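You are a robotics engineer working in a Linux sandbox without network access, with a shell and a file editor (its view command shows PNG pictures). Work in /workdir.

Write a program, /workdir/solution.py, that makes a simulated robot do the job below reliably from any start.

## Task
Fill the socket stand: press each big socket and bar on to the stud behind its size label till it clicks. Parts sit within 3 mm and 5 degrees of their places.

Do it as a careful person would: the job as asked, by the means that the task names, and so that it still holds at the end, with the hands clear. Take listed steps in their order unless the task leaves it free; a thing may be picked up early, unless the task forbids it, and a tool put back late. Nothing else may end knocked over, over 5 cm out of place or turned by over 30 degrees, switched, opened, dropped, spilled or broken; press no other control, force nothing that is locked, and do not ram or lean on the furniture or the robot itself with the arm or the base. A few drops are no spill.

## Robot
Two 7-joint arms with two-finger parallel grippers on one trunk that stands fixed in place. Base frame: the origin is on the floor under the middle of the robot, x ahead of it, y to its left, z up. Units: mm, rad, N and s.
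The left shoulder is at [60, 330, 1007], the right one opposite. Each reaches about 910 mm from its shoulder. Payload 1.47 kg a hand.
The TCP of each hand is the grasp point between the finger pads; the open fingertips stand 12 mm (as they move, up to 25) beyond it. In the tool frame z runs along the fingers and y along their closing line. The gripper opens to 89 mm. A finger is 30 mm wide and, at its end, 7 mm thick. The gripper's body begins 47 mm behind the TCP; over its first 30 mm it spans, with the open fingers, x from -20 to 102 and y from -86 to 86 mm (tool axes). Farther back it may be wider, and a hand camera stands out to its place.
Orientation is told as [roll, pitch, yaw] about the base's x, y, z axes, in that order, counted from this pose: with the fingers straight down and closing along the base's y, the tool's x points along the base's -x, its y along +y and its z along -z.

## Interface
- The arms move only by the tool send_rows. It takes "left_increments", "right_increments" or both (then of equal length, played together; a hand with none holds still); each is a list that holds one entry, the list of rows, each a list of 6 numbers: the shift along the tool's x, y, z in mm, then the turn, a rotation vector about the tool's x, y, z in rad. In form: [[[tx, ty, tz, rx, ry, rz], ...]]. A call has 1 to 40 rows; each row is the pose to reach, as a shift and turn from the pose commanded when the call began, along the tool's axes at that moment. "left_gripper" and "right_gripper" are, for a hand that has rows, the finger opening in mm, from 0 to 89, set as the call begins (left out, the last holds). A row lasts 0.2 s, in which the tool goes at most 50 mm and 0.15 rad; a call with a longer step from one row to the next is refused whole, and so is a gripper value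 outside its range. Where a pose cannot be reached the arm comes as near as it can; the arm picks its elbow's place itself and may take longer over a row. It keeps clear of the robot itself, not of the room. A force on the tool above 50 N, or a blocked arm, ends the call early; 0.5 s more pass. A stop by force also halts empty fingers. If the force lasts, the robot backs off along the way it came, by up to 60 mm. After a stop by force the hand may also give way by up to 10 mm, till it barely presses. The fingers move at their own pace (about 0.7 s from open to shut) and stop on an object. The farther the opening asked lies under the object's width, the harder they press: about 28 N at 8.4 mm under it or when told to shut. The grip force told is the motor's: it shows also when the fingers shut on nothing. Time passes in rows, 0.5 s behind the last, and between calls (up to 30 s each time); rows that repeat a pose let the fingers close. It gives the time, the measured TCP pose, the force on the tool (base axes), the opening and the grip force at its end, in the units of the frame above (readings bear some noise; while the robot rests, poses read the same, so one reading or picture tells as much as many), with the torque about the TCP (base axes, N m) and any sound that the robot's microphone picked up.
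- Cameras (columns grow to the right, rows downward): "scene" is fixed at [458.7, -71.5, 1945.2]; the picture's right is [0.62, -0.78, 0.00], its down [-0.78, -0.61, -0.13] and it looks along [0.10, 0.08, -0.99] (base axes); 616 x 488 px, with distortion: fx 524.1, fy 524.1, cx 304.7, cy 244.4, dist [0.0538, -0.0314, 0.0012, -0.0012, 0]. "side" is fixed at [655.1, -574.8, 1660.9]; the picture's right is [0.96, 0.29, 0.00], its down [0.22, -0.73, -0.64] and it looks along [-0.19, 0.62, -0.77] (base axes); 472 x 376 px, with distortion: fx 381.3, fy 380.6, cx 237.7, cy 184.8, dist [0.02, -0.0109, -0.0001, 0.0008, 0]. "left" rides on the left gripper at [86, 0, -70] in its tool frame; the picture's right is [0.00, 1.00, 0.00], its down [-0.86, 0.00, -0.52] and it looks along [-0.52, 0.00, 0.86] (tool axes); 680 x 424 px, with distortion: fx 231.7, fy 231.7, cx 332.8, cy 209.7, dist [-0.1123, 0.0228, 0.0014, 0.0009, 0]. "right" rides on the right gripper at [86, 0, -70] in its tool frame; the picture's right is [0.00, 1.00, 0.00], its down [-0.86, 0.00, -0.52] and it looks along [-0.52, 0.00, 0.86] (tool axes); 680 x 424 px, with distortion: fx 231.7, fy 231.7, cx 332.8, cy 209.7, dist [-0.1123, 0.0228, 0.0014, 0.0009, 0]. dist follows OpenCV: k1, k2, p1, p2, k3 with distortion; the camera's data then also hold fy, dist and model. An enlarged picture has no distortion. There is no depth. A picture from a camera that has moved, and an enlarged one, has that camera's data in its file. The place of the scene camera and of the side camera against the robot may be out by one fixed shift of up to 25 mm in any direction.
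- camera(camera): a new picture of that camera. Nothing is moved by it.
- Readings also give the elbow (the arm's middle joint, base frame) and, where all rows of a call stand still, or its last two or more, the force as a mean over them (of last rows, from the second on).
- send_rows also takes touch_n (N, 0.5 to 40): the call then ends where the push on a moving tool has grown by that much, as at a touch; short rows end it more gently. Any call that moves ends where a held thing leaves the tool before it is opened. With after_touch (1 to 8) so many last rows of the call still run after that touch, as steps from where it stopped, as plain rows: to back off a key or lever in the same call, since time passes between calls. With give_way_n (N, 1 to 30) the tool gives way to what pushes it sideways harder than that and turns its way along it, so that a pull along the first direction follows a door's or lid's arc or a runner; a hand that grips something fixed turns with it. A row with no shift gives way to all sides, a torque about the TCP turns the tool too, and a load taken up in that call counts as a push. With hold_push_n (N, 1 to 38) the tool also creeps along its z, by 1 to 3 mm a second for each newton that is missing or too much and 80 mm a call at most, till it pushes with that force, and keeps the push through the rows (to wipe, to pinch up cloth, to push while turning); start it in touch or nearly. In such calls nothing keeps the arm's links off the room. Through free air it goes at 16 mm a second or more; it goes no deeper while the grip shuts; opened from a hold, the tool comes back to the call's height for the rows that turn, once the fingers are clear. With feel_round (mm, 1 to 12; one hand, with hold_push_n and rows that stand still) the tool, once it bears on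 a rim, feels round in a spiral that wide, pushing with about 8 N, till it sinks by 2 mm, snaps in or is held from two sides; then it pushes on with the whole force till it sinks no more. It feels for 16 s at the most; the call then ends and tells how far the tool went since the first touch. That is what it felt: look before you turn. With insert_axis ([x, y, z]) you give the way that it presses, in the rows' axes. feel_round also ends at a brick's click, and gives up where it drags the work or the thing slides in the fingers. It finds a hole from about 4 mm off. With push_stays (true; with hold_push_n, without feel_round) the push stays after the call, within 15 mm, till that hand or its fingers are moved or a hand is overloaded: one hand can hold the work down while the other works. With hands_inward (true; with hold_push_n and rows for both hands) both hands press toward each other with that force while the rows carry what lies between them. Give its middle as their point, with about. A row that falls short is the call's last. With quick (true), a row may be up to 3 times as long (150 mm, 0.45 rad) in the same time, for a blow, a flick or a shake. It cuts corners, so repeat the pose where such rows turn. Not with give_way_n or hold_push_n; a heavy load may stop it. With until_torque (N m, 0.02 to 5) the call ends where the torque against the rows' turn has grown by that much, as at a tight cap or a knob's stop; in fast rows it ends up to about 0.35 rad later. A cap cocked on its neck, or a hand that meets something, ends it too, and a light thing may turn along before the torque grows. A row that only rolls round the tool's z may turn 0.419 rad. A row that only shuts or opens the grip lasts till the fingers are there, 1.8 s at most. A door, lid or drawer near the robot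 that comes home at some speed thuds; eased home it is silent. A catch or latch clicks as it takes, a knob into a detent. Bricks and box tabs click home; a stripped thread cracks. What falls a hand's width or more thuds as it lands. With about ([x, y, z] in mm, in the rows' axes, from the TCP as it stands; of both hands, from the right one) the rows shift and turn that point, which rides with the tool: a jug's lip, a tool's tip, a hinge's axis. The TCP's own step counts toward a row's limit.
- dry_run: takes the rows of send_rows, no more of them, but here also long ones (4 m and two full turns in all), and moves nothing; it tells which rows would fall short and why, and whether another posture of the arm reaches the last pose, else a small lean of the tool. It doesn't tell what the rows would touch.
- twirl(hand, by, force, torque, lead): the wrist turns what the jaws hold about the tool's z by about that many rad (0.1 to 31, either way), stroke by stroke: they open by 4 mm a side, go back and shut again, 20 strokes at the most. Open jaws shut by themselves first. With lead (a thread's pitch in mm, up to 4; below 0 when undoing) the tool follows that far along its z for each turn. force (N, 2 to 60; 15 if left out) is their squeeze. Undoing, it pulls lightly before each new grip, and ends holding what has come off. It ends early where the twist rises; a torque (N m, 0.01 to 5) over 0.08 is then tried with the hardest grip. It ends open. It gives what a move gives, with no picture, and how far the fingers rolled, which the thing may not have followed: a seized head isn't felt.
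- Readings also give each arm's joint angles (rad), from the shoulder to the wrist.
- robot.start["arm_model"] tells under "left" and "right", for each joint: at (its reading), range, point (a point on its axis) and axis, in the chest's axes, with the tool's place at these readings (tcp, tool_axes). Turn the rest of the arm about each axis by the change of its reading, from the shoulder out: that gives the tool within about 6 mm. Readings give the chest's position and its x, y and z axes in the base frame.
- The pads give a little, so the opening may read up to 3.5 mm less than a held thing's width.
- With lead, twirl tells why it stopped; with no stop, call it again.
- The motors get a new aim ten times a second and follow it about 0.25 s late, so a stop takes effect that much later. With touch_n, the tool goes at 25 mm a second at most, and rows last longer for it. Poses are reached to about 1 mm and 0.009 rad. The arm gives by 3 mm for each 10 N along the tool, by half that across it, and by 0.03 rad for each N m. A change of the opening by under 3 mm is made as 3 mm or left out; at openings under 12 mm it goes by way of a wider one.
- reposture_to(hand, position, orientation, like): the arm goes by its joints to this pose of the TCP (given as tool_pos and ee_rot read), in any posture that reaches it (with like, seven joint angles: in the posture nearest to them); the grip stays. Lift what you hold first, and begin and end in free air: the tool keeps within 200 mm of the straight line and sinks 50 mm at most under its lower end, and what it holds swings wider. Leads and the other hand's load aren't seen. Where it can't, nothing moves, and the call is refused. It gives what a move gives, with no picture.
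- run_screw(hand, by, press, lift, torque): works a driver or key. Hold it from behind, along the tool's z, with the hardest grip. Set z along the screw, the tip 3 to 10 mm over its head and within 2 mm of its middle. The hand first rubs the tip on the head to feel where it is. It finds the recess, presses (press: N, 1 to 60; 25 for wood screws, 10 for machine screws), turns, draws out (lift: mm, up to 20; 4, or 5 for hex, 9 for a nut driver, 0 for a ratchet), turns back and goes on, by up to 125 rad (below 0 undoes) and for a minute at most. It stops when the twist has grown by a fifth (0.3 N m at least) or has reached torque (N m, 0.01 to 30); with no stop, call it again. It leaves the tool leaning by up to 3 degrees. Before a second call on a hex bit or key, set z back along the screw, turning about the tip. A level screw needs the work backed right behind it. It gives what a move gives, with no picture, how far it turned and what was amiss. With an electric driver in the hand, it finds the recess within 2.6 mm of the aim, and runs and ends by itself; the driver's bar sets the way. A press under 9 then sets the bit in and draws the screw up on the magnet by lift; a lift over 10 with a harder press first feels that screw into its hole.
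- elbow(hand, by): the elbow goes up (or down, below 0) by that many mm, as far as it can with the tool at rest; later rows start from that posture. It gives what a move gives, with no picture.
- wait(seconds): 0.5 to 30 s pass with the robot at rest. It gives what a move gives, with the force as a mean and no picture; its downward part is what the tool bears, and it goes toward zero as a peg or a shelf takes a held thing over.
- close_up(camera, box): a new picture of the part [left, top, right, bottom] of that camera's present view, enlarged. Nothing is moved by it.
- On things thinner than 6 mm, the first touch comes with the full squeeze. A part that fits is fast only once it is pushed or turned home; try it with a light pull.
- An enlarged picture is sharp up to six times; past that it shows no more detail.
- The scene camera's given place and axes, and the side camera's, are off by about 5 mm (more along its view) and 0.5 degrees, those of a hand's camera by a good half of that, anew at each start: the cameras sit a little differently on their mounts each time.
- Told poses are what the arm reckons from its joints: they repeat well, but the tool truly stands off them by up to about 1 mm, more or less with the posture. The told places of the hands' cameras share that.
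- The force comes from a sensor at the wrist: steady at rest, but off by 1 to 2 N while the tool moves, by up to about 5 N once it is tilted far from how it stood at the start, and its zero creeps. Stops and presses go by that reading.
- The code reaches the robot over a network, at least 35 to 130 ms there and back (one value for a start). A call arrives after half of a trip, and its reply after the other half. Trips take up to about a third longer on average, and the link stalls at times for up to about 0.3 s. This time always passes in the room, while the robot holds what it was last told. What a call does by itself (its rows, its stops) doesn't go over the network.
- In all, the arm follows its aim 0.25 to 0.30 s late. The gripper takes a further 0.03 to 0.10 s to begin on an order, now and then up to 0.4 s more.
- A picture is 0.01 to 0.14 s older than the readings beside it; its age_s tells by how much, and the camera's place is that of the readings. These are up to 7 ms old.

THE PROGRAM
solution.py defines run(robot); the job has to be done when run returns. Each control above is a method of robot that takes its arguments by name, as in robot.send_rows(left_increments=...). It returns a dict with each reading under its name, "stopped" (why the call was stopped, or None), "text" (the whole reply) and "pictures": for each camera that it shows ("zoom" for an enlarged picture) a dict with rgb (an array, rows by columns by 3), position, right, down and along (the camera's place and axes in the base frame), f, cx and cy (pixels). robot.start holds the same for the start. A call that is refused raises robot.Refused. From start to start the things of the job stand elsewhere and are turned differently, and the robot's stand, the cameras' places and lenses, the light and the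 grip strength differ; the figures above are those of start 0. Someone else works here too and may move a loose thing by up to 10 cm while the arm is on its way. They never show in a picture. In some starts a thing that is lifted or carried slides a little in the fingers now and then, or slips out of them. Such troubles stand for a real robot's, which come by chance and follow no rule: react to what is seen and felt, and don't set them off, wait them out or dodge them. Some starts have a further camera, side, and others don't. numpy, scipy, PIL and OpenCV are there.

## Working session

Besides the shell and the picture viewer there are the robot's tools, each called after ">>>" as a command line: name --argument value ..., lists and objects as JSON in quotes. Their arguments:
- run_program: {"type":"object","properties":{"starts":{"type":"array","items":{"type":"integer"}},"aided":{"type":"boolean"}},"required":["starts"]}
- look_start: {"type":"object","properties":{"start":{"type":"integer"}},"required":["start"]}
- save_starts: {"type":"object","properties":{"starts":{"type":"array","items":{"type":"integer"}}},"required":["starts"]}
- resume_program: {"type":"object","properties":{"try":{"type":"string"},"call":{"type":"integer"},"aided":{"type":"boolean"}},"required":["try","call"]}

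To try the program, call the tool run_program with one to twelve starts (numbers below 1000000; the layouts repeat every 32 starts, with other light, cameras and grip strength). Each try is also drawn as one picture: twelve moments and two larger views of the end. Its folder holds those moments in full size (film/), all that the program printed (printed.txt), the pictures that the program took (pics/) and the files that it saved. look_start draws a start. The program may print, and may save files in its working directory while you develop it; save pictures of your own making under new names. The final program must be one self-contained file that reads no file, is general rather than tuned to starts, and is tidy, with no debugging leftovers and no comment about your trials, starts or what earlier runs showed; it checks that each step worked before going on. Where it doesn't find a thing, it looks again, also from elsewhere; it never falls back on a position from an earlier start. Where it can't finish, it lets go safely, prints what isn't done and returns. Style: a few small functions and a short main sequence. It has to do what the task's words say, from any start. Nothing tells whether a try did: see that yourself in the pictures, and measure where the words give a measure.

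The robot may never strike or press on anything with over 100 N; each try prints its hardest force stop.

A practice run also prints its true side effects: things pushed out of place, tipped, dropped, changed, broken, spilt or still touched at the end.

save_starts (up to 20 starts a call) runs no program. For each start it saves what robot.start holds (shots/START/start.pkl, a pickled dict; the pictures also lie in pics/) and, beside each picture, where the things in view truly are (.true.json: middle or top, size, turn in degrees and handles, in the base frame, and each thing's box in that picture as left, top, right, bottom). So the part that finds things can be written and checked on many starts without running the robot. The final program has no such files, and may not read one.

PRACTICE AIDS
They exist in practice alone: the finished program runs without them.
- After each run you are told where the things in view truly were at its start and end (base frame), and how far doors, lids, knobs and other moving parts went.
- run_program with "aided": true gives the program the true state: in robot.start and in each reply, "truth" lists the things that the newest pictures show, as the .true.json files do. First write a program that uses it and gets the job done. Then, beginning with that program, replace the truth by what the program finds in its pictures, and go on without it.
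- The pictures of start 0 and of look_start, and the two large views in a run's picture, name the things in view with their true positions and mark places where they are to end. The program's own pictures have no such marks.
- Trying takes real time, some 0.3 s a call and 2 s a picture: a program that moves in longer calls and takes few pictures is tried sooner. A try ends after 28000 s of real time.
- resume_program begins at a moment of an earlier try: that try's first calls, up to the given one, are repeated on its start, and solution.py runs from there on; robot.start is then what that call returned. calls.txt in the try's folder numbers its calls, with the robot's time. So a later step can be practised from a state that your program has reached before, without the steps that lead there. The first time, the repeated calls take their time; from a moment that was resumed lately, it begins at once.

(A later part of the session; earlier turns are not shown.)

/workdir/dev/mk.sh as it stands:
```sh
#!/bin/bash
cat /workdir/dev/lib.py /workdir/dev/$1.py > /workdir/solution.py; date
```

```bash
cd /workdir && cat src/c_arm.py
```

```text
# ---------------------------------------------------------------- the arm

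REACH = 643         # from the shoulder to the wrist
NATURAL = [0, 0, 0, 1.6, 0, 1.6, 0]
CAMERA_AT = np.array([86., 0., -70.])
CAMERA_AXES = np.array([[0, 1, 0], [-.8554, 0, -.518], [-.518, 0, .8554]])


def tool_axes(poses):
    """The tool's x, y and z as the columns of a matrix, for each pose."""
    poses = np.asarray(poses, float)
    angles = np.stack([-poses[..., 4], poses[..., 3]], -1)
    return Rotation.from_euler('yz', angles, degrees=True).as_matrix() * (1, -1, -1)


def raised(poses, by):
    return poses + np.array([0, 0, by, 0, 0])


def eye_poses(eyes, yaws, pitch):
    """The hand's poses that put its camera at the given places."""
    poses = np.c_[eyes, yaws, np.broadcast_to(pitch, len(eyes))]
    poses[:, :3] -= tool_axes(poses) @ CAMERA_AT
    return poses


class Arm:
    def __init__(self, robot, side):
        self.robot, self.side, self.reading = robot, side, robot.start
        sign = 1 if side == 'left' else -1
        self.shoulder = np.array([60., 330 * sign, 1007])
        self.rest = np.array([360., 480 * sign, 1180, 0, 0])
        self.lens = robot.start['pictures'][side]
        self.mount = np.zeros(6)    # the camera's error, found by calibration
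        self.stand = None           # the stand's frame as this arm sees it
        self.gap, self.clicked = 89, False
        tcp = np.array(self.reading[side + '_tool_pos'])
        self.pose = np.r_[tcp, self.bearing(tcp) + sign * np.degrees(self.reading[side + '_joint angles'][6]), 0]
        self.settle()

    def bearing(self, points):
        return azimuth(points[..., :2] - self.shoulder[:2])

    def unwound(self, poses):
        """The same poses, each with the yaw that lies within the wrist's range."""
        poses, bearing = np.array(poses, float), self.bearing(poses)
        poses[..., 3] = bearing + wrap(poses[..., 3] - bearing)
        return poses

    def wrist(self, poses):
        """Where the forearm ends: 247 mm behind the TCP and 76 mm to the shoulder's side."""
        along = tool_axes(poses)[..., 2]
        flange = poses[..., :3] - 247 * along
        back = self.shoulder - flange
        return flange + 76 * unit(back - (back * along).sum(-1, keepdims=True) * along)

    def forearm_roll(self, poses):
        """How far the forearm must roll to point the hand, with the elbow straight up."""
        wrist = self.wrist(poses) - self.shoulder
        span, out = np.linalg.norm(wrist, axis=-1), heading(azimuth(wrist))
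        slope = np.arcsin(wrist[..., 2] / span) - np.arccos(np.minimum((span ** 2 + 34700) / (702 * span), 1)) - .22
        along = tool_axes(poses)[..., 2]
        under = (along * out).sum(-1) * np.sin(slope) - along[..., 2] * np.cos(slope)
        return np.degrees(np.arctan2(np.abs(np.cross(out, along)[..., 2]), under))

    def strain(self, poses):
        """How awkward each pose is for the arm; infinite beyond its reach."""
        span = np.linalg.norm(self.wrist(poses) - self.shoulder, axis=-1)
        twist = np.abs(poses[..., 3] - self.bearing(poses))
        cost = ((twist / 110) ** 2 + (np.maximum(self.forearm_roll(poses) - 70, 0) / 25) ** 2
                + (np.maximum(span - 590, 0) / 35) ** 2 + (np.maximum(330 - span, 0) / 50) ** 2)
        return np.where((span < REACH) & (twist < 150), cost, np.inf)

    def cramped(self):
        """Whether the joints have wandered from their natural posture."""
        joints = self.reading[self.side + '_joint angles']
        return abs(joints[2]) > .8 or abs(joints[4]) > 2 or joints[5] < 0

    def eased(self, poses):
        """The same poses, drawn towards the shoulder as far as is needed to reach them."""
        wrist = self.wrist(poses) - self.shoulder
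        excess = np.hypot(wrist[:, 0], wrist[:, 1]) - np.sqrt(np.maximum(REACH ** 2 - wrist[:, 2] ** 2, 0))
        return poses - np.c_[np.maximum(excess, 0)[:, None] * unit(wrist[:, :2]), np.zeros((len(poses), 3))]

    def measured_axes(self):
        return Rotation.from_euler('xyz', self.reading[self.side + '_ee_rot']).as_matrix() * (-1, 1, -1)

    def measured(self):
        axes = self.measured_axes()
        yaw = self.pose[3] + wrap(azimuth(axes[:, 1]) + 90 - self.pose[3])
        return np.r_[self.reading[self.side + '_tool_pos'], yaw, np.degrees(np.arctan2(axes[2, 0], -axes[2, 2]))]

    def settle(self):
        """Counts the next rows from where the hand is, as the robot does after a stop."""
        self.pose, self.axes = self.measured(), self.measured_axes()

    def force(self):
        return np.array(self.reading[self.side + '_contact_force'])

    def opening(self):
        return self.reading[self.side + '_finger_gap']

    def call(self, name, **arguments):
        reply = getattr(self.robot, name)(**arguments)
        self.clicked |= bool(re.search('snap|click', str(reply.get('heard'))))
        return reply

    def rows(self, poses):
        turns = Rotation.from_matrix(self.axes.T @ tool_axes(poses)).as_rotvec()
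        return {self.side + '_increments': [np.c_[(poses[:, :3] - self.pose[:3]) @ self.axes, turns].tolist()]}

    def steps(self, goals, stride, turn):
        poses = [self.pose]
        for goal in np.atleast_2d(goals):
            way = goal - poses[-1]
            count = int(max(np.linalg.norm(way[:3]) / stride, np.hypot(*way[3:]) / turn)) + 1
            poses.extend(np.linspace(poses[-1], goal, count + 1)[1:])
        return np.array(poses[1:])

    def reaches(self, goals):
        poses = self.steps(goals, 400, 80)
        return 'every row is in reach' in self.call('dry_run', **self.rows(poses))['text']

    def move(self, goals, stride=38, gap=None, **options):
        """Goes straight through the poses, stride mm a row; gives the reason if it was stopped on the way."""
        if gap is not None:
            self.gap = options[self.side + '_gripper'] = float(np.clip(gap, 0, 89))
        poses = self.eased(self.steps(goals, stride, 7.5))
        for first in range(0, len(poses), 20):
            rows = np.pad(poses[first:first + 20], ((0, 2), (0, 0)), 'edge')
            self.reading = self.call('send_rows', **self.rows(rows), **options)
            self.pose, self.axes = rows[-1], tool_axes(rows[-1])
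            short = np.linalg.norm(self.measured()[:3] - self.pose[:3]) > 5 + np.linalg.norm(self.force())
            stopped = self.reading['stopped'] or ('out of reach' if short else None)
            if stopped:
                self.settle()
                return stopped
        return None

    def go(self, goals, **options):
        stopped = self.move(goals, **options)
        if stopped:
            raise Setback(f'the {self.side} arm was stopped: {stopped}')

    def rise(self, height):
        if self.pose[2] < height:
            self.go(raised(self.pose, height - self.pose[2]))

    def park(self, height):
        self.move(raised(self.pose, max(height - self.pose[2], 0)))
        if self.move(self.rest) or self.cramped():
            self.reading = self.call('reposture_to', hand=self.side, position=self.rest[:3].tolist(),
                                     orientation=[0, 0, np.pi], like=NATURAL)
            self.pose = self.rest
            self.settle()

    def holding(self):
        return self.gap == 0 and self.opening() > 6

    def set_gap(self, gap):
        return self.move(self.pose, gap=gap)

    def look(self, point, zoom):
        """An enlarged picture round a point."""
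        pose, lens = self.measured(), self.lens
        ray = CAMERA_AXES @ ((point - pose[:3]) @ tool_axes(pose) - CAMERA_AT)
        matrix = np.array([[lens['f'], 0, lens['cx']], [0, lens['f'], lens['cy']], [0, 0, 1]])
        pixel = cv2.projectPoints(ray[None], np.zeros(3), np.zeros(3), matrix, np.array(lens['dist'], float))[0].ravel()
        size = np.array(lens['rgb'].shape[1::-1])
        half = size / 2 / zoom
        pixel = np.clip(pixel, half, size - half)
        box = np.r_[pixel - half, pixel + half].round().astype(int).tolist()
        return View(self.call('close_up', camera=self.side, box=box)['pictures']['zoom'], self.mount)


@dataclass
class Grip:
    """How a part sits in a hand that is at yaw 0 and at this pitch."""
    foot: np.ndarray    # from the TCP
    axis: np.ndarray
    turn: float         # the part's yaw less the hand's
    pitch: float

    @classmethod
    def of(cls, part, pose):
        back = Rotation.from_euler('z', -pose[3], degrees=True)
        return cls(back.apply(part.foot - pose[:3]), back.apply(part.axis), part.yaw - pose[3], pose[4])

    def righted(self):
        """The same grip, told at the pitch that makes the part stand upright."""
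        lean = np.degrees(np.arctan2(self.axis[0], self.axis[2]))
        foot = Rotation.from_euler('y', -lean, degrees=True).apply(self.foot)
        return Grip(foot, UP, self.turn, self.pitch + lean)

    def poses(self, feet, yaws):
        """The hand's poses that bring the part's foot to the given places."""
        yaws = np.asarray(yaws, float)
        offsets = self.foot[0] * heading(yaws) + self.foot[1] * heading(yaws + 90) + self.foot[2] * UP
        return np.c_[feet - offsets, yaws, np.full(len(yaws), self.pitch)]

    def points(self, part):
        """Points on the part, in the tool's axes."""
        ring = np.array([[0, 0, 0], [1, 0, 0], [-1, 0, 0], [0, 1, 0], [0, -1, 0], [0, 0, -1]]) * part.radius
        line = self.foot + np.linspace(0, part.length, 6)[:, None] * self.axis
        points = (line[:, None] + ring[:5 if self.axis[2] > .7 else 6]).reshape(-1, 3)
        return points @ tool_axes([0, 0, 0, 0, self.pitch])


# ---------------------------------------------------------------- keeping clear

def hand_points(gap):
    """Points on the fingers, their links, the gripper's body and the camera, in the tool's axes."""
    inner = gap / 2
    link = np.linspace((inner + 15, -22), (59 + gap / 3, -48), 5)
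    finger = np.vstack([lattice([-15, 0, 15], [inner, inner + 7], [25, 10, -5, -17]).reshape(-1, 3),
                        lattice([-9, 0, 9], [inner + 15], [14, -4]).reshape(-1, 3),
                        *(np.c_[np.full(5, x), link] for x in (-8, 8))])
    body = [lattice([-20, 0, 20], np.linspace(-55, 55, 8), [-47]), lattice([-30, 30], np.linspace(-55, 55, 8), [-80, -115]),
            lattice(np.linspace(40, 102, 5), [-16, 0, 16], [-66]), lattice([118], [-16, 0, 16], [-88])]
    return np.vstack([finger, finger * (1, -1, 1), *(points.reshape(-1, 3) for points in body)])


CORNER = np.array([200, -800])      # of all maps of the bench, which have 1 mm a cell
MAP_SIZE = (800, 1600)


def look_up(chart, points):
    cells = np.clip((points[..., :2] - CORNER).round().astype(int), 0, np.array(MAP_SIZE) - 1)
    return chart[cells[..., 0], cells[..., 1]]


def disc(radius):
    return cv2.getStructuringElement(cv2.MORPH_ELLIPSE, (2 * radius + 1,) * 2)


class Terrain:
    """Heights of all that is on the bench, grown by several margins."""
    MARGINS = (1, 3, 5, 8, 12)
    COSTS = np.array([np.inf, 12, 4, 1.5, .5, 0])

    def __init__(self, heights, bench):
        self.bench, self.heights = bench, heights
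        self.layers = [np.where(layer > 0, layer + margin, 0) for margin in self.MARGINS
                       for layer in [cv2.dilate(heights, disc(margin))]]
        self.wide = cv2.dilate(heights, np.ones((101, 101)))

    def overlaps(self, arm, poses, points, layer):
        """By how much the hand or the wrist would have to rise at each pose to clear a layer."""
        axes = tool_axes(poses)
        hand = poses[:, None, :3] + points @ axes.transpose(0, 2, 1)
        wrist = arm.wrist(poses)
        links = np.stack([poses[:, :3] - 150 * axes[..., 2], poses[:, :3] - 220 * axes[..., 2], wrist,
                          *(wrist + out * unit(arm.shoulder + 200 * UP - wrist) for out in (80, 160))], 1)
        return [self.bench + np.maximum((look_up(chart, hand) - hand[..., 2]).max(1),
                                        (look_up(self.wide, links) + 55 - links[..., 2]).max(1)) for chart in layer]

    def crowding(self, arm, poses, points):
        """How close things are to the hand at each pose, as a cost; infinite where it would touch."""
        return self.COSTS[(np.array(self.overlaps(arm, poses, points, self.layers)) < -.5).sum(0)]

    def route(self, arm, start, goal, points):
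        """Poses that go up, over all things on the way, and down to the goal."""
        way = np.linspace(start, goal, 80)
        level = (way[:, 2] + self.overlaps(arm, way, points, self.layers[-1:])[0]).max() + 8
        return np.array([raised(start, max(level - start[2], 0)), raised(goal, max(level - goal[2], 0)), goal])

    def hides(self, eyes, point):
        """Whether something stands between the point and each of the eyes."""
        rays = point + np.linspace(0, 1, 100)[:, None, None] * (eyes - point)
        return (look_up(self.layers[1], rays) + self.bench > rays[..., 2]).any(0)
```

```bash
cd /workdir && cat src/d_job.py
```

```text
# ---------------------------------------------------------------- knowing where things are

CLEAR = 190         # this far over the bench, an empty hand passes over everything


class Cell:
    """The two arms and what is known of the bench, the stand and the parts."""

    def __init__(self, robot):
        self.robot, self.parts = robot, socket_set()
        self.arms = [Arm(robot, 'left'), Arm(robot, 'right')]
        self.bench = 900.       # a first guess; measured at the stand
        self.clutter = np.zeros(MAP_SIZE, np.uint8)
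        self.ground = []        # places where things have stood, so that the bench lies between them

    def waiting(self):
        return [part for part in self.parts if not part.seated]

    def stud(self, arm, part):
        return placed(arm.stand, [*part.stud, SEAT_Z])

    def terrain(self, arm, without=None):
        heights = self.clutter.copy()
        columns = [(self.stud(arm, part), 8, STUD_Z) for part in self.parts if part is not without]
        columns += [(self.stud(arm, part), part.radius, SEAT_Z + part.length) for part in self.parts if part.seated]
        for part in self.waiting():
            if part.foot is not None and part is not without:
                columns += [(point, part.radius, point[2] - self.bench + (6 if part.upright else part.radius))
                            for point in core(part, part.foot, part.axis)]
        cv2.fillConvexPoly(heights, np.int32(stand_corners(arm.stand)[:, :2] - CORNER)[:, ::-1].copy(), SEAT_Z)
        for point, radius, height in sorted(columns, key=lambda column: column[2]):
            cv2.circle(heights, np.int32((point[:2] - CORNER).round())[::-1].tolist(), round(radius), round(height), -1)
        return Terrain(heights, self.bench)

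    def travel(self, arm, goal, gap):
        """Takes an empty hand to a pose, over all that stands in the way."""
        route = self.terrain(arm).route(arm, arm.pose, goal, np.vstack([hand_points(gap), hand_points(arm.opening())]))
        arm.rise(route[0, 2])
        arm.go(route[1:], gap=gap)

    def make_room(self, arm=None):
        """Parks every other arm, and this one too if it is cramped."""
        for other in self.arms:
            if other.cramped() or other is not arm and np.abs(other.pose - other.rest).max() > 5:
                other.park(self.bench + CLEAR)


def calibrate(cell, arm, near):
    """Finds the stand and the error of the hand's camera together, from the labels seen from four sides."""
    cell.make_room(arm)
    bearing, views, pairs = arm.bearing(near), [], []
    for turn, pitch, back in ((-90, 0, 170), (0, 25, 40), (0, 45, 170), (90, 0, 170)):
        arm.go(np.r_[near[:3] - back * heading(bearing) + 175 * UP, bearing + turn, pitch], gap=89)
        views.append(arm.look(near[:3] - 30 * heading(bearing), 1.6))
        _, near = rough_stand(views[-1], cell.parts, near, 45, near[3] + np.arange(-6, 7))
        pairs.append(find_labels(views[-1], cell.parts, near))
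    if min(map(len, pairs)) < 3:
        raise Setback("the stand's labels are not seen")

    def errors(x):
        return np.concatenate([x[:3] / 10, x[3:6]] + [label_errors(view.remount(x[:6]), found, x[6:])
                                                     for view, found in zip(views, pairs)])

    fit = least_squares(errors, np.r_[arm.mount, near], loss='soft_l1', f_scale=.3)
    if np.percentile(np.abs(fit.fun), 85) > 1:
        raise Setback('the views of the stand do not agree')
    arm.mount, arm.stand = fit.x[:6], fit.x[6:]


def find_stand(cell):
    """Finds the stand from above, or failing that with a hand's camera, and then exactly with each hand."""
    cell.make_room()
    middle = np.array([580, 0, cell.bench])
    for arm in [None, *cell.arms]:
        if arm is None:
            view = View(cell.robot.camera(camera='scene')['pictures']['scene'])
        else:
            cell.make_room(arm)
            arm.go(eye_poses([middle + (-60, arm.shoulder[1] / 3, 420)], [0], 35), gap=89)
            view = arm.look(middle, 1)
        fit, near = rough_stand(view, cell.parts, middle, 300, range(0, 360, 4))
        if fit > .4:
            break
    else:
        raise Setback('the stand is not seen')
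    for arm in cell.arms:
        calibrate(cell, arm, near)
    cell.bench = np.mean([arm.stand[2] for arm in cell.arms])


def sweep(cell):
    """Pictures of the whole bench within reach, each place from several sides."""
    views = []
    for arm in cell.arms[::-1]:
        cell.make_room(arm)
        arm.rise(cell.bench + CLEAR)
        for x, pitch, across in ((450, 16, (1, 3, 5)), (700, 28, (5, 3, 1)), (580, 20, (1, 3, 5))):
            for y in across:
                pose = eye_poses([(x, y * 90 * np.sign(arm.shoulder[1]), cell.bench + 340)], [0], pitch)[0]
                arm.go(pose, gap=89)
                views.append(arm.look(pose[:3] + tool_axes(pose) @ (38, 0, 227), 1.7))
    return views


def survey(cell, views):
    """Finds every part that is not yet on its stud, and maps the other things on the bench."""
    grid = lattice(*(corner + np.arange(1.5, size, 4) for corner, size in zip(CORNER, MAP_SIZE)), [cell.bench])[:, :, 0]
    stand = cell.arms[0].stand
    on_stand = (np.abs((grid - stand[:3]) @ heading(stand[3] + np.array([0, 90])).T) < np.array(STAND_HALF) + 6).all(-1)
    bare = overhead(views, 'bench', grid)

    def spots(kind, height):
        like = cv2.blur(overhead(views, kind, grid + height * UP, 1.5), (3, 3))
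        like = cv2.morphologyEx(like, cv2.MORPH_TOPHAT, np.ones((11, 11))) * ~on_stand * (cv2.blur(bare, (19, 19)) > .3)
        return grid[like > max(.06, np.sort(like, None)[-2500])][:, :2]

    tops, found, taken = {length: spots('metal', length) for length in (38, 75, 77, 125)}, [], []
    for part in cell.waiting():
        part.foot = None
        for tries in (tops[part.length], with_headings(spots(part.colour, 1.7 * part.radius))):
            found += sightings(views, part, tries, cell.bench, (2, 2, 1.5, 1.5, 1.5), 3)
    for score, *sighting in sorted(found, key=lambda f: -f[0] * (.7 if f[1].colour == 'white' else 1)):
        part = sighting[0]
        if score > .2 and part.foot is None and not any(overlap(sighting, other) for other in taken):
            _, part.foot, part.axis = sighting
            taken.append(sighting)
    known = on_stand.copy()
    for sighting in taken:
        known |= np.linalg.norm(grid[..., None, :2] - core(*sighting)[:, :2], axis=-1).min(-1) < 30
    cell.ground += [stand_corners(stand)[:, :2], *(core(*sighting)[:, :2] for sighting in taken)]
    outline = cv2.convexHull(cv2.findNonZero(cv2.erode(np.uint8(bare > .8), disc(4)) | known))
    things = cv2.fillConvexPoly(np.zeros(bare.shape, np.uint8), outline, 1) & ~known
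    things = cv2.erode(things & (overhead(views, 'bench', grid + 15 * UP) < .3), disc(4))
    cell.clutter = 60 * cv2.dilate(things, disc(8)).repeat(4, 0).repeat(4, 1)


def around(part, reach, step):
    """Spots near a part's present place, in the form that `resting` takes."""
    spots = lattice(*[np.arange(-reach, reach + 1, step)] * 2).reshape(-1, 2) + (part.foot + 13 * part.axis)[:2]
    return spots if part.upright else with_headings(spots, azimuth(part.axis) + np.arange(-2, 3) * reach)


def inspect(cell, part):
    """Takes a close look at a part: is it there, is it that part, and how is its square turned?"""
    arm = min(cell.arms, key=lambda arm: np.linalg.norm(arm.shoulder - part.foot))
    cell.make_room(arm)
    turns = np.arange(0, 360, 20)
    eyes = part.foot + (160 if part.upright else 60) * heading(turns) + 285 * UP
    poses = eye_poses(eyes, arm.bearing(eyes), 30 - 15 * np.cos(np.radians(turns - arm.bearing(eyes))))
    costs = arm.strain(poses) + np.linalg.norm(poses[:, :3] - arm.pose[:3], axis=1) / 300
    terrain = cell.terrain(arm, part)
    costs += sum(5 * terrain.hides(eyes, part.foot + 8 * UP + part.radius * heading(turns + side)) for side in (-50, 0, 50))
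    for pose in poses[np.argsort(costs)[:1]].tolist() + poses[np.argsort(costs)[3:4]].tolist():
        cell.travel(arm, np.array(pose), 89)
        view = arm.look(part.foot + part.axis * part.length / 2, 3.2 if part.length > 100 else 4)
        found = [seen for other in cell.waiting()
                 for seen in sightings([view], other, around(part, 12, 3), cell.bench, (2, 1.5, 1, .8, .7, .7), 1)]
        score, other, foot, axis = max(found, key=lambda f: f[0] * (1.2 if f[1] is part else 1), default=(0,) * 4)
        if score < .25:
            continue
        yaw, sure = read_digits(view, other, foot, axis) if axis[2] > .7 else (0, 1)
        if sure > .7:
            part.foot, part.axis = other.foot, other.axis
            other.foot, other.axis, other.yaw = foot, axis, yaw
            return other
    part.foot = None
    raise Setback(f'{part.name} is not where it was')


# ---------------------------------------------------------------- planning

OPEN_BY = 12        # the fingers stand this much wider than a part on their way down to it
LET_GO_BY = 6
HOVER = 45
# Where a part is tried on its stud: shifted along and across the pads, and turned.
PROBES = [(0, 0, 0), (2.5, 0, 0), (-2.5, 0, 0), (0, 2.5, 0), (0, -2.5, 0), (0, 0, 6), (0, 0, -6), (5, 0, 0), (-5, 0, 0)]


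def grip_height(part):
    """How far above its foot an upright part is held: with its rim level with the TCP."""
    return part.length - (12 if part.is_bar else 0) + 1


def upright_grasps(part):
    turns = lattice(np.arange(0, 360, 5), (0, 10, 20, 30, -10, -20)).reshape(-1, 2)
    return np.c_[np.tile(part.foot + grip_height(part) * UP, (len(turns), 1)), turns]


def lying_grasps(part, bench, turn, pitches, along):
    """Grasps of a lying part with the pads' lowest corner just off the bench; turn is 0 or 180 from its heading."""
    pitches = np.array(pitches, float)
    low = 25 * np.cos(np.radians(pitches)) + 15 * np.abs(np.sin(np.radians(pitches)))
    middle = np.tile((part.foot + along * part.axis)[:2], (len(low), 1))
    return np.c_[middle, bench + 2.5 + low, np.full(len(low), azimuth(part.axis) + turn), pitches]


def righting_grasps(part, bench):
    """The two grasps from which a quarter turn of pitch stands a lying part on its foot."""
    along = max(29, part.length / 2 + 7)
    return np.vstack([lying_grasps(part, bench, 0, [-30], along), lying_grasps(part, bench, 180, [60], along)])


def rate(arm, terrain, poses, points):
    """The cost of each pose for coming down on it from above."""
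    costs = np.maximum(arm.strain(poses), arm.strain(raised(poses, HOVER)))
    fine = np.isfinite(costs)
    if fine.any():
        costs[fine] += terrain.crowding(arm, poses[fine], points)
    return costs


def stud_poses(arm, stand, part, grip):
    """The four poses that hold the part home on its stud."""
    return arm.unwound(grip.poses(placed(stand, [*part.stud, SEAT_Z]), stand[3] - grip.turn + np.arange(0, 360, 90)))


def bench_pose(cell, arm, terrain, part, grip):
    """The best pose for setting a held part down where its next step is easy, and its cost."""
    spots = lattice(np.arange(300, 800, 20), np.arange(-600, 601, 20), [cell.bench]).reshape(-1, 3)
    room = look_up(cv2.distanceTransform(np.uint8(terrain.heights == 0), cv2.DIST_L2, 3), spots)
    firm = Delaunay(np.vstack(cell.ground)).find_simplex(spots[:, :2]) >= 0
    lying = grip.axis[2] < .7

    def stretch(taker, points):
        return np.maximum(np.linalg.norm(points - taker.shoulder, axis=-1) - (540 if lying else 630), 0) ** 2 / 3000

    costs = stretch(arm, spots) if lying else np.min(
        [stretch(taker, spots) + stretch(taker, cell.stud(taker, part)) for taker in cell.arms], 0)
    costs += np.maximum(80 - room, 0) / 8 + np.linalg.norm(spots - part.foot, axis=1) / 150
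    costs[~firm | (room < part.length / 2 * lying + 25)] = np.inf
    best = np.argsort(costs)[:120]
    yaws = np.tile(np.arange(0, 360, 20), len(best))
    spots, costs = spots[best].repeat(18, 0), costs[best].repeat(18)
    if lying:
        axes = heading(yaws + azimuth(grip.axis))
        spots = spots + part.radius * UP - part.length / 2 * axes
        after = np.array([righting_grasps(replace(part, foot=foot, axis=axis), cell.bench)[0] for foot, axis in zip(spots, axes)])
        costs += rate(arm, terrain, arm.unwound(after), hand_points(2 * part.radius + OPEN_BY))
    poses = arm.unwound(grip.poses(spots, yaws))
    costs += rate(arm, terrain, poses, hand_points(2 * part.radius + OPEN_BY))
    return poses[costs.argmin()], costs.min()


def options(cell, arm, terrain, part):
    """Ways for an arm to take a part one step on, as (cost, arm, grasp, pose on the stud or None, stands it up)."""
    wide, narrow = (hand_points(2 * part.radius + by) for by in (OPEN_BY, LET_GO_BY))
    if not part.upright:
        righting = arm.unwound(righting_grasps(part, cell.bench))
        moving = arm.unwound(np.vstack([lying_grasps(part, cell.bench, turn, [pitch], part.length / 2.3 + way * 20 * np.tan(np.radians(pitch)))
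                                        for turn, way in ((0, -1), (180, 1)) for pitch in (-15, 0, 15, 30)]))
        return ([(cost, arm, pose, None, True) for cost, pose in zip(rate(arm, terrain, righting, wide), righting)]
                + [(cost + 7 + abs(pose[4]) / 30, arm, pose, None, False) for cost, pose in zip(rate(arm, terrain, moving, wide), moving)])
    grasps = arm.unwound(upright_grasps(part))
    costs = rate(arm, terrain, grasps, wide) + (grasps[:, 4] / 16) ** 2
    grasps, costs = grasps[np.isfinite(costs)], costs[np.isfinite(costs)]
    if not len(grasps):
        return []
    homes = np.vstack([stud_poses(arm, arm.stand, part, Grip.of(part, pose)) for pose in grasps])
    whole = costs.repeat(4) + rate(arm, terrain, homes, narrow)
    return ([(cost, arm, pose, home, False) for cost, pose, home in zip(whole, grasps.repeat(4, 0), homes)]
            + [(cost + 10 + 3 * part.relays, arm, pose, None, False) for cost, pose in zip(costs, grasps)])


def plan(cell, part, limit):
    """The cheapest way to take a part one step on: (arm, grasp, last pose, whether that is on the stud)."""
    terrains = {arm: cell.terrain(arm, part) for arm in cell.arms}
    ways = [way for arm in cell.arms for way in options(cell, arm, terrains[arm], part) if way[0] < limit]
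    for _ in range(10):
        if not ways:
            break
        _, arm, grasp, home, righting = min(ways, key=lambda way: way[0])
        grip = Grip.of(part, grasp).righted() if righting else Grip.of(part, grasp)
        goal, cost = (home, 0) if home is not None else bench_pose(cell, arm, terrains[arm], part, grip)
        if np.isfinite(cost):
            cell.make_room(arm)
            points = np.vstack([hand_points(2 * part.radius), grip.points(part)])
            if arm.reaches(np.vstack([raised(grasp, HOVER), grasp, terrains[arm].route(arm, grasp, goal, points)])):
                return arm, grasp, goal, home is not None
        ways = [way for way in ways if way[1] is not arm or (way[3] is None) != (home is None)
                or np.abs(way[2] - grasp)[3:].max() > 8]
    raise Blocked(f'no clear way to take {part.name}')


# ---------------------------------------------------------------- handling

def pick(cell, arm, part, grasp):
    """Checks from just above that the part is still there, and closes the fingers on it."""
    cell.travel(arm, raised(grasp, HOVER), 2 * part.radius + OPEN_BY)
    view = arm.look(part.foot + part.axis * part.length / 2, 2.5)
    seen = sightings([view], part, around(part, 6, 2), arm.stand[2], (1.5, 1, .8, .7, .7, .7), 1)
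    if not seen or seen[0][0] < .18:
        raise Setback(f'{part.name} is gone')
    grasp, part.foot = grasp + np.r_[seen[0][2] - part.foot, 0, 0], seen[0][2]
    arm.settle()
    arm.go(raised(grasp, HOVER - 10))
    if arm.move(grasp, stride=5, touch_n=5) and arm.pose[2] > grasp[2] + 3:
        raise Setback(f'the fingers met something over {part.name}')
    arm.set_gap(0)
    if not 2 * part.top_radius - 4.5 < arm.opening() < 2 * part.radius + 2:
        raise Setback(f'the fingers did not close on {part.name}')
    grip = Grip.of(part, np.r_[arm.measured()[:4], grasp[4]])
    grip.foot[1] = 0
    return grip


def carry(cell, arm, part, grip, goal):
    points = np.vstack([hand_points(2 * part.radius), grip.points(part)])
    arm.go(cell.terrain(arm, part).route(arm, arm.pose, goal, points), stride=20)


def let_go(arm, by):
    arm.set_gap(arm.opening() + by)
    arm.go(raised(arm.pose, HOVER))


def set_down(cell, arm, part, grip, goal):
    carry(cell, arm, part, grip, raised(goal, 20))
    arm.move(raised(goal, -15), stride=2, touch_n=3)
    turn = Rotation.from_euler('z', goal[3], degrees=True)
    part.foot, part.axis = goal[:3] + turn.apply(grip.foot), turn.apply(grip.axis)
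    let_go(arm, OPEN_BY)


def sight_stand(cell, arm, view):
    """The stand's frame as the labels in a view put it."""
    pairs = find_labels(view, cell.parts, arm.stand, 4)
    if not pairs:
        return arm.stand
    fit = least_squares(lambda x: np.r_[label_errors(view, pairs, x), (x - arm.stand) * (.1, .1, 9, 1)], arm.stand,
                        loss='soft_l1', f_scale=.3)
    return fit.x


def push(arm, zero, force, lowest):
    """Presses down step by step, giving way sideways, until a click, that force or that height."""
    while not arm.clicked and arm.force()[2] - zero[2] < force and arm.measured()[2] > lowest:
        arm.go(arm.pose + np.r_[.3 * (arm.force() - zero)[:2], -2.5, 0, 0], stride=1.5)


def relax(arm):
    arm.go(raised(arm.pose, arm.measured()[2] - arm.pose[2]))


def enter(arm, pose):
    """Lowers the part towards this pose with less force than would slide it in the fingers; gives the height left."""
    arm.go([raised(arm.pose, pose[2] + 22 - arm.pose[2]), raised(pose, 22)])
    zero = arm.force()
    arm.move(pose, stride=2, touch_n=3)
    push(arm, zero, 7.5, pose[2])
    return arm.measured()[2] - pose[2], zero


def engage(arm, home):
    """Gets the part over its stud, trying near by where it rests on the top, and pushes as hard as the grip holds."""
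    spots = [np.r_[home[:3] + x * heading(home[3]) + y * heading(home[3] + 90), home[3] + turn, home[4]]
             for x, y, turn in PROBES]
    heights = []
    for spot in spots:
        height, zero = enter(arm, spot)
        heights.append(height)
        if arm.clicked or height < max(10, max(heights) - 5):
            break
    else:
        height, zero = enter(arm, spots[np.argmin(heights)])
        if height > np.median(heights) - 2.5:
            return False
    push(arm, zero, 16, arm.measured()[2] - min(height + 2, 10))
    relax(arm)
    return True


def press(arm, part, top):
    """Presses a part that stands on its stud home, with the fingertips on its rim; gives whether it is home."""
    edge = tool_axes(arm.pose) @ (-15 * np.sign(round(arm.pose[4] / 10)), 0, 25)
    home = np.r_[top - edge, arm.pose[3:]]
    arm.set_gap(max(2 * part.rim - 9, 3))
    arm.settle()
    arm.go(raised(home, 15))
    zero = arm.force()
    arm.move(raised(home, -4), stride=2, touch_n=3)
    push(arm, zero, 32, home[2] - 4)
    height = arm.measured()[2] - home[2]
    relax(arm)
    arm.go(raised(home, 15))
    return arm.clicked or abs(height) < 1.5


def seat(cell, arm, part, grip, home):
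    carry(cell, arm, part, grip, raised(home, 30))
    stand = sight_stand(cell, arm, arm.look(cell.stud(arm, part) + 25 * UP, 1.7))
    home = min(stud_poses(arm, stand, part, grip), key=lambda pose: abs(pose[3] - home[3]))
    arm.settle()
    arm.clicked = False
    if not engage(arm, home):
        arm.go(raised(arm.pose, 25), stride=5)
        raise Setback(f'{part.name} does not go on its stud')
    let_go(arm, LET_GO_BY)
    if not (arm.clicked or press(arm, part, placed(stand, [*part.stud, SEAT_Z + part.length]))):
        raise Setback(f'{part.name} did not click')
    part.seated = True


def advance(cell, part):
    """Takes a part one step on: on to its stud if it can be, else upright or to a better place."""
    part = inspect(cell, part)
    arm, grasp, goal, on_stud = plan(cell, part, 12 + 8 * part.setbacks)
    grip = pick(cell, arm, part, grasp)
    taken = arm.pose
    part.relays += not on_stud
    try:
        (seat if on_stud else set_down)(cell, arm, part, grip if goal[4] == grasp[4] else grip.righted(), goal)
    except Setback:
        if arm.holding():
            set_down(cell, arm, part, grip, taken)
        raise


def let_all_go(cell):
    for arm in cell.arms:
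        if arm.holding():
            arm.move(raised(arm.pose, cell.bench + 25 - arm.pose[2]), stride=5, touch_n=3)
        if arm.gap == 0:
            arm.set_gap(max(arm.opening() + LET_GO_BY, 30))
    cell.make_room()


def run(robot):
    cell = Cell(robot)
    find_stand(cell)
    stale = True
    for _ in range(45):
        part = None
        try:
            if stale:
                let_all_go(cell)
                survey(cell, sweep(cell))
            stale = False
            known = [part for part in cell.waiting() if part.foot is not None and part.setbacks < 4]
            if not known:
                break
            part = min(known, key=lambda part: (part.setbacks, part.length // 50, not part.upright))
            advance(cell, part)
        except (Blocked, Setback) as trouble:
            print(trouble)
            stale = isinstance(trouble, Setback)
            if part:
                part.setbacks += 1
    let_all_go(cell)
    print('Not on their studs:', [part.name for part in cell.waiting()] or 'none')
```

```bash
cd /workdir && cat src/z_debug.py mk.sh; cat tmp/lg.py; ls runs | tail -12
```

```text
# ---- development logging
import pickle as _pk, time as _tm, traceback as _tb, builtins as _bi, sys as _sys
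np.set_printoptions(precision=1,suppress=True,linewidth=200)
_NAMES=['short ten','short twelve','short thirteen','short fourteen','short fifteen','short seventeen','short nineteen','short twenty-two','deep thirteen','deep seventeen','deep nineteen','deep twenty-one','deep twenty-four','short half-inch bar','long half-inch bar']
_SHORT=dict(zip(_NAMES,[p.name for p in socket_set()])); _SHORT['socket stand']='stand'
_lines=[]; _said=[]
def _p(*a): _lines.append(' '.join(map(str,a)))
def print(*a): _p('!!',*a); _said.append('#%d '%_spy.n+' '.join(map(str,a))[:70])
class _Spy:
    def __init__(s,r): s._r=r; s.start=r.start; s.Refused=r.Refused; s.n=0; s.pics=0; s.clock=0; s.truth={}; s.fresh=set(); s.verbose=False; s.held=None; s.note(r.start); s.lowelbow=2000; s.grip=None
    def note(s,rep):
        if rep.get('truth'): s.fresh=set()
        for t in rep.get('truth') or []:
            n=_SHORT.get(t['name'].replace(' millimetre socket',''),t['name']); o=s.truth.get(n)
            if o is not None and n!=s.held and (np.linalg.norm(np.subtract(o['centre'],t['centre']))>(1.5 if n=='stand' else 4)): _p('   [truth] %s moved %s -> %s tilt %s yaw %s->%s (call %d)'%(n,o['centre'],t['centre'],t['tilt'],o['yaw'],t['yaw'],s.n))
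            s.truth[n]=t; s.fresh.add(n)
    def __getattr__(s,name):
        f=getattr(s._r,name)
        def g(**kw):
            rep=f(**kw); s.n+=1; s.clock=rep.get('clock',s.clock); s.note(rep); s.last=rep
            if name in('close_up','camera'): s.pics+=1
            side='left' if 'left_increments' in kw else 'right'
            if name=='send_rows':
                s.lowelbow=min(s.lowelbow,rep[side+'_elbow'][2])
                if s.verbose or rep.get('heard') or (rep['stopped'] and ('touch_n' not in kw or 'held' in rep['stopped'])): _p('      #%d'%s.n,np.array(rep[side+'_tool_pos']),'F',np.array(rep[side+'_contact_force']),'gap',rep[side+'_finger_gap'],str(rep['stopped'] or '')[:170],rep.get('heard') or '')
                if 'short' in rep['text']: _p('      #%d SHORT'%s.n,[l[:200] for l in rep['text'].split('\n') if 'short' in l],rep[side+'_joint angles'])
            elif rep.get('heard'): _p('      #%d heard'%s.n,rep['heard'])
            if name=='dry_run' and 'every row is in reach' not in rep['text']: _p('      dry:',rep['text'].strip()[:260].replace('\n',' '))
            return rep
        return g
_spy=None; _log=[]; _cell=[]
def _wrap(name,before=None,after=None,owner=None):
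    f=getattr(owner,name) if owner else globals().get(name)
    if f is None: return
    def g(*a,**k):
        if before: before(*a,**k)
        r=f(*a,**k)
        if after: after(r,*a,**k)
        return r
    if owner: setattr(owner,name,g)
    else: globals()[name]=g
def _tr(part):
    t=_spy.truth.get(part.name)
    if t is None or part.foot is None: return ''
    return 'err %s yaw %.1f tilt %s'%(part.foot+part.axis*part.length/2-t['centre'],wrap(part.yaw-t['yaw'],90),t['tilt'])
def _pack(v):
    p={k:x for k,x in v.picture.items() if k!='rgb'}; p['jpg']=cv2.imencode('.png',v.picture['rgb'])[1]; p['mount']=getattr(v,'mount_',np.zeros(6)); return p
def _looked(v,arm,point,zoom):
    v.mount_=arm.mount.copy(); who=_sys._getframe(2).f_code.co_name
    if who not in('sweep',): _log.append(dict(kind=who,n=_spy.n,view=_pack(v),side=arm.side,stand=arm.stand,pose=arm.measured(),part=_spy.held,truth=dict(_spy.truth),fresh=set(_spy.fresh),grip=_spy.grip,bench=_cell[0].bench,gap=arm.opening()))
_wrap('look',after=_looked,owner=Arm)
_wrap('__init__',after=lambda r,c,robot:_cell.append(c),owner=Cell)
def _surveyed(r,cell,views):
    _p('survey #%d t=%.0f:'%(_spy.n,_spy.clock),' '.join(p.name+('?' if p.foot is None else '' if p.upright else '(L)')+';' for p in cell.waiting()))
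    for p in cell.waiting():
        t=_spy.truth.get(p.name)
        if t and p.foot is None: _p('   SURVEY MISS',p.name,t['centre'],t['tilt'])
        elif t and np.linalg.norm(p.foot+p.axis*p.length/2-t['centre'])>5: _p('   SURVEY BAD',p.name,_tr(p))
    _log.append(dict(kind='survey',n=_spy.n,views=[_pack(v) for v in views],stands=[a.stand for a in cell.arms],bench=cell.bench,truth=dict(_spy.truth),seated=[p.seated for p in cell.parts]))
    h=cell.terrain(cell.arms[0]).heights; cv2.imwrite('map%d.png'%_spy.n,np.clip(h*2.,0,255).astype(np.uint8)[::-1,::-1])
_wrap('find_stand',after=lambda r,cell,*a:_p('stand',[a.stand for a in cell.arms],'mounts',[a.mount for a in cell.arms]))
_wrap('survey',after=_surveyed)
def _insp(cell,part): _p('== %s #%d t=%.0f'%(part.name,_spy.n,_spy.clock)); _spy.held=None
def _insp2(r,cell,part): _p('   seen',r.name,r.foot,'' if r.upright else 'lying %.0f'%azimuth(r.axis),_tr(r))
_wrap('inspect',before=_insp,after=_insp2)
def _J(arm): return 'J'+str(np.array(arm.reading[arm.side+'_joint angles']))
def _inhand(arm):
    t=_spy.truth.get(_spy.held); m=arm.measured(); g=_spy.grip; part=[p for p in _cell[0].parts if p.name==_spy.held][0]
    if not t: return ''
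    c=placed(m[:4],g['foot']+g['axis']*part.length/2)
    return 'INHAND %s t%s y%d'%((np.array(t['centre'])-c)@np.array([heading(m[3]),heading(m[3]+90),UP]).T,t['tilt'],wrap(t['yaw']-m[3]-g['turn'],90).round())
_wrap('plan',after=lambda r,*a:_p('   plan',r[0].side,r[1],'->',r[2],'STUD' if r[3] else 'bench'))
def _picked(r,cell,arm,part,g): _spy.held=part.name; _spy.grip=dict(r.__dict__); _p('   picked #%d gap'%_spy.n,arm.opening(),'off',arm.measured()-arm.pose,_inhand(arm),_J(arm))
_wrap('pick',after=_picked)
_wrap('sight_stand',after=lambda r,cell,arm,view:_p('   stand',r-arm.stand,'labels',len(find_labels(view,cell.parts,arm.stand,4)),'off',arm.measured()-arm.pose,_inhand(arm),_J(arm)))
def _miss(arm):
    t=_spy.truth.get(_spy.held); st=_spy.truth.get('stand'); part=[p for p in _cell[0].parts if p.name==_spy.held][0]
    if not t: return ''
    e=np.array(t['centre'])-placed([*st['centre'][:2],900,arm.stand[3]],[*part.stud,SEAT_Z+part.length/2]); m=arm.pose
    return 'TRUE %s t%s y%d'%(e@np.array([heading(m[3]),heading(m[3]+90),UP]).T,t['tilt'],wrap(t['yaw']-arm.stand[3],90).round())
_wrap('enter',after=lambda r,arm,pose:_p('   enter h %.1f'%r[0],'F',arm.force()-r[1],arm.clicked,_miss(arm)))
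_wrap('push',before=lambda *a:setattr(_spy,'verbose',True),after=lambda *a:setattr(_spy,'verbose',False))
_wrap('engage',after=lambda r,arm,home:_p('   ENGAGED',_spy.held,r,'click',arm.clicked,'pitch %.0f depth %.1f'%(home[4],arm.measured()[2]-home[2]),_miss(arm)))
_wrap('press',before=lambda arm,part,top:_p('   before press',_miss(arm)),after=lambda r,arm,part,top:(_p('   PRESSED',part.name,r,'click',arm.clicked,_miss(arm)),_said.append('press %s %s'%(part.name,arm.clicked))))
_wrap('let_go',before=lambda arm,by:_p('   let go F',arm.force(),arm.measured(),_J(arm)))
_wrap('cramped',after=lambda r,arm:r and _p('   cramped',arm.side,_J(arm)),owner=Arm)
_run=run
def run(robot):
    global _spy
    _spy=_Spy(robot); t0=_tm.process_time()
    try: _run(_spy)
    except Exception: _p(_tb.format_exc()); _said.append('CRASH '+_tb.format_exc()[-200:])
    if _spy.truth:
        _spy.held=None; _spy.camera(camera='scene'); st=_spy.truth['stand']; yaw=_cell[0].arms[0].stand[3]; fr=[*st['centre'][:2],900,yaw+wrap(st['yaw']-yaw,180)]; bad=[]
        for p in socket_set():
            t=_spy.truth[p.name]; e=np.array(t['centre'])-placed(fr,[*p.stud,SEAT_Z+p.length/2])
            if np.hypot(*e[:2])>3.5 or abs(e[2])>1.1 or t['tilt']>2: bad.append('%s %s t%s'%(p.name,e.round(),t['tilt']))
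        _said.append('VERDICT '+('ALL SEATED' if not bad else '; '.join(bad)))
    _said.append('calls %d pics %d clock %.0f cpu %.0f elbow %.0f'%(_spy.n,_spy.pics,_spy.clock,_tm.process_time()-t0,_spy.lowelbow))
    _bi.print(' | '.join(_said[-12:])); open('dbg.txt','w').write('\n'.join(_lines+_said[-2:])+'\n')
    _pk.dump(_log,open('log.pkl','wb'))
#!/bin/sh
cd /workdir; cat src/a_head.py src/b_see.py src/c_arm.py src/d_job.py > solution.py
[ "$1" = final ] || cat src/z_debug.py $1 >> solution.py
python3 -m py_compile solution.py && wc -l solution.py
import sys; sys.path.insert(0,'tmp'); from off import *
import glob
def entries(pattern,*kinds):
    for r in sorted(glob.glob('runs/'+pattern)):
        try: log=pickle.load(open(r+'/log.pkl','rb'))
        except FileNotFoundError: continue
        for e in log:
            if e['kind'] in kinds: e['run']=r[5:]; yield e
def view(e): return View(unpack(e['view']),e['view']['mount'])
def montage(ims,cols,w=560,h=350):
    ims=[cv2.resize(np.ascontiguousarray(i),(w,h),interpolation=cv2.INTER_AREA) for i in ims]
    while len(ims)%cols: ims.append(ims[0]*0)
    cv2.imwrite('tmp/m.png',np.vstack([np.hstack(ims[i:i+cols]) for i in range(0,len(ims),cols)]))
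def shown(e):
    im=unpack(e['view'])['rgb'][...,::-1].copy(); cv2.putText(im,'%s #%d %s'%(e['run'],e['n'],e['part']),(4,18),0,.6,(0,255,255),2); return im
PARTS={p.name:p for p in socket_set()}
012_start4
013_start0
013_start2
013_start4
013_start7
014_start7
015_start1
015_start2
015_start3
015_start4
015_start5
015_start7
```

```bash
cd /workdir && cat runs/015_start7/printed.txt | cut -c1-400; grep -n -B6 -A3 "left the tool" runs/015_start7/dbg.txt | cut -c1-260 | head -80
```

```text
press 10 True | #101 12 is gone | press 13 deep True | #460 the left arm was stopped: stopped in row 5 (left hand): the held thing | #561 the right arm was stopped: stopped in row 3 (right hand): the held thi | #634 the right arm was stopped: stopped in row 2 (right hand): the held thi | press 17 deep True | #735 Not on their studs: ['bar 75', 'bar 125'] | VERDICT ALL SEATED | calls 736 pics 161 c
205-   let go F [ 0.1  0.6 -0.7] [490.2 417.1 944.1 -60.   59.8] J[ 0.5  0.1 -1.2  2.3  1.2  1.4 -2.4]
206-== 17 deep #449 t=729
207-   cramped left J[ 0.5 -0.1 -1.2  2.3  1.   1.3 -2.2]
208-   seen 17 deep [500.5 402.3 899.8]  err [0.5 2.3 0.3] yaw 0.0 tilt 0
209-   plan left [500.5 402.3 977.8  -5.    0. ] -> [579.3 225.2 996.4 -50.1   0. ] STUD
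210-   picked #459 gap 23.1 off [ 0.2 -0.6  0.1 -0.1 -0.1] INHAND [0.3 0.  2.1] t0 y-1 J[-0.2 -0.1 -0.   2.1  0.   1.1 -0.3]
211:      #460 [ 499.4  401.5 1062.8] F [-0.5  0.4 -0.6] gap 0.0 stopped in row 5 (left hand): the held thing left the tool; the commanded pose is now the measured one 
212:!! the left arm was stopped: stopped in row 5 (left hand): the held thing left the tool; the commanded pose is now the measured one
213-survey #501 t=795: 12; 17 deep; bar 75(L); bar 125;
214-== bar 75 #501 t=795
215-   seen bar 75 [ 606.5 -163.9  912.5] lying -26 err [ 0.2  0.8 -0.1] yaw 27.0 tilt 94
--
241-      #555 [ 566.8   24.7 1021.2] F [-0.1 -1.   3.4] gap 0.0  
242-      #556 [ 566.6   24.9 1021.2] F [-0.4 -1.7  7. ] gap 0.0  
243-      #557 [ 566.9   24.9 1021.2] F [-0.9 -2.1  9.6] gap 0.0  
244-      #558 [ 567.    24.5 1021.1] F [-1.  -1.5 12. ] gap 0.0  
245-      #559 [ 566.7   24.9 1021. ] F [-0.9 -2.3 16. ] gap 0.0  
246-      #560 [ 566.7   24.8 1020. ] F [-2.3 -2.  17.7] gap 0.0  snap
247:      #561 [ 565.9   23.9 1020.6] F [-0.7 -0.7  1. ] gap 3.6 stopped in row 3 (right hand): the held thing left the tool; the commanded pose is now the measured one 
248:!! the right arm was stopped: stopped in row 3 (right hand): the held thing left the tool; the commanded pose is now the measured one
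249-survey #601 t=945: 12; 17 deep; bar 75?; bar 125;
250-   SURVEY MISS bar 75 [567.0, 24.0, 958.0] 0
251-== bar 125 #601 t=945
--
265-      #627 [ 572.3  -20.7 1073.5] F [-0.4 -1.2  3.6] gap 0.0  
266-      #628 [ 572.   -20.9 1073.6] F [-0.6 -1.3  6.8] gap 0.0  
267-      #629 [ 572.8  -20.3 1073.6] F [-0.4 -1.2  9.2] gap 0.0  
268-      #630 [ 572.7  -20.6 1073.5] F [-0.5 -1.  12.4] gap 0.0  
269-      #631 [ 572.7  -20.3 1073.5] F [-0.6 -0.8 14.8] gap 0.0  
270-      #632 [ 572.5  -20.7 1072.3] F [-3.1 -3.2 17.4] gap 0.0  snap
271:      #634 [ 571.5  -21.4 1086.7] F [-0.6 -1.  -0.2] gap 4.0 stopped in row 2 (right hand): the held thing left the tool; the commanded pose is now the measured one 
272:!! the right arm was stopped: stopped in row 2 (right hand): the held thing left the tool; the commanded pose is now the measured one
273-survey #674 t=1048: 12; 17 deep; bar 75?; bar 125?;
274-   SURVEY MISS bar 75 [567.0, 24.0, 958.0] 0
275-   SURVEY MISS bar 125 [564.0, -26.0, 983.0] 0
```

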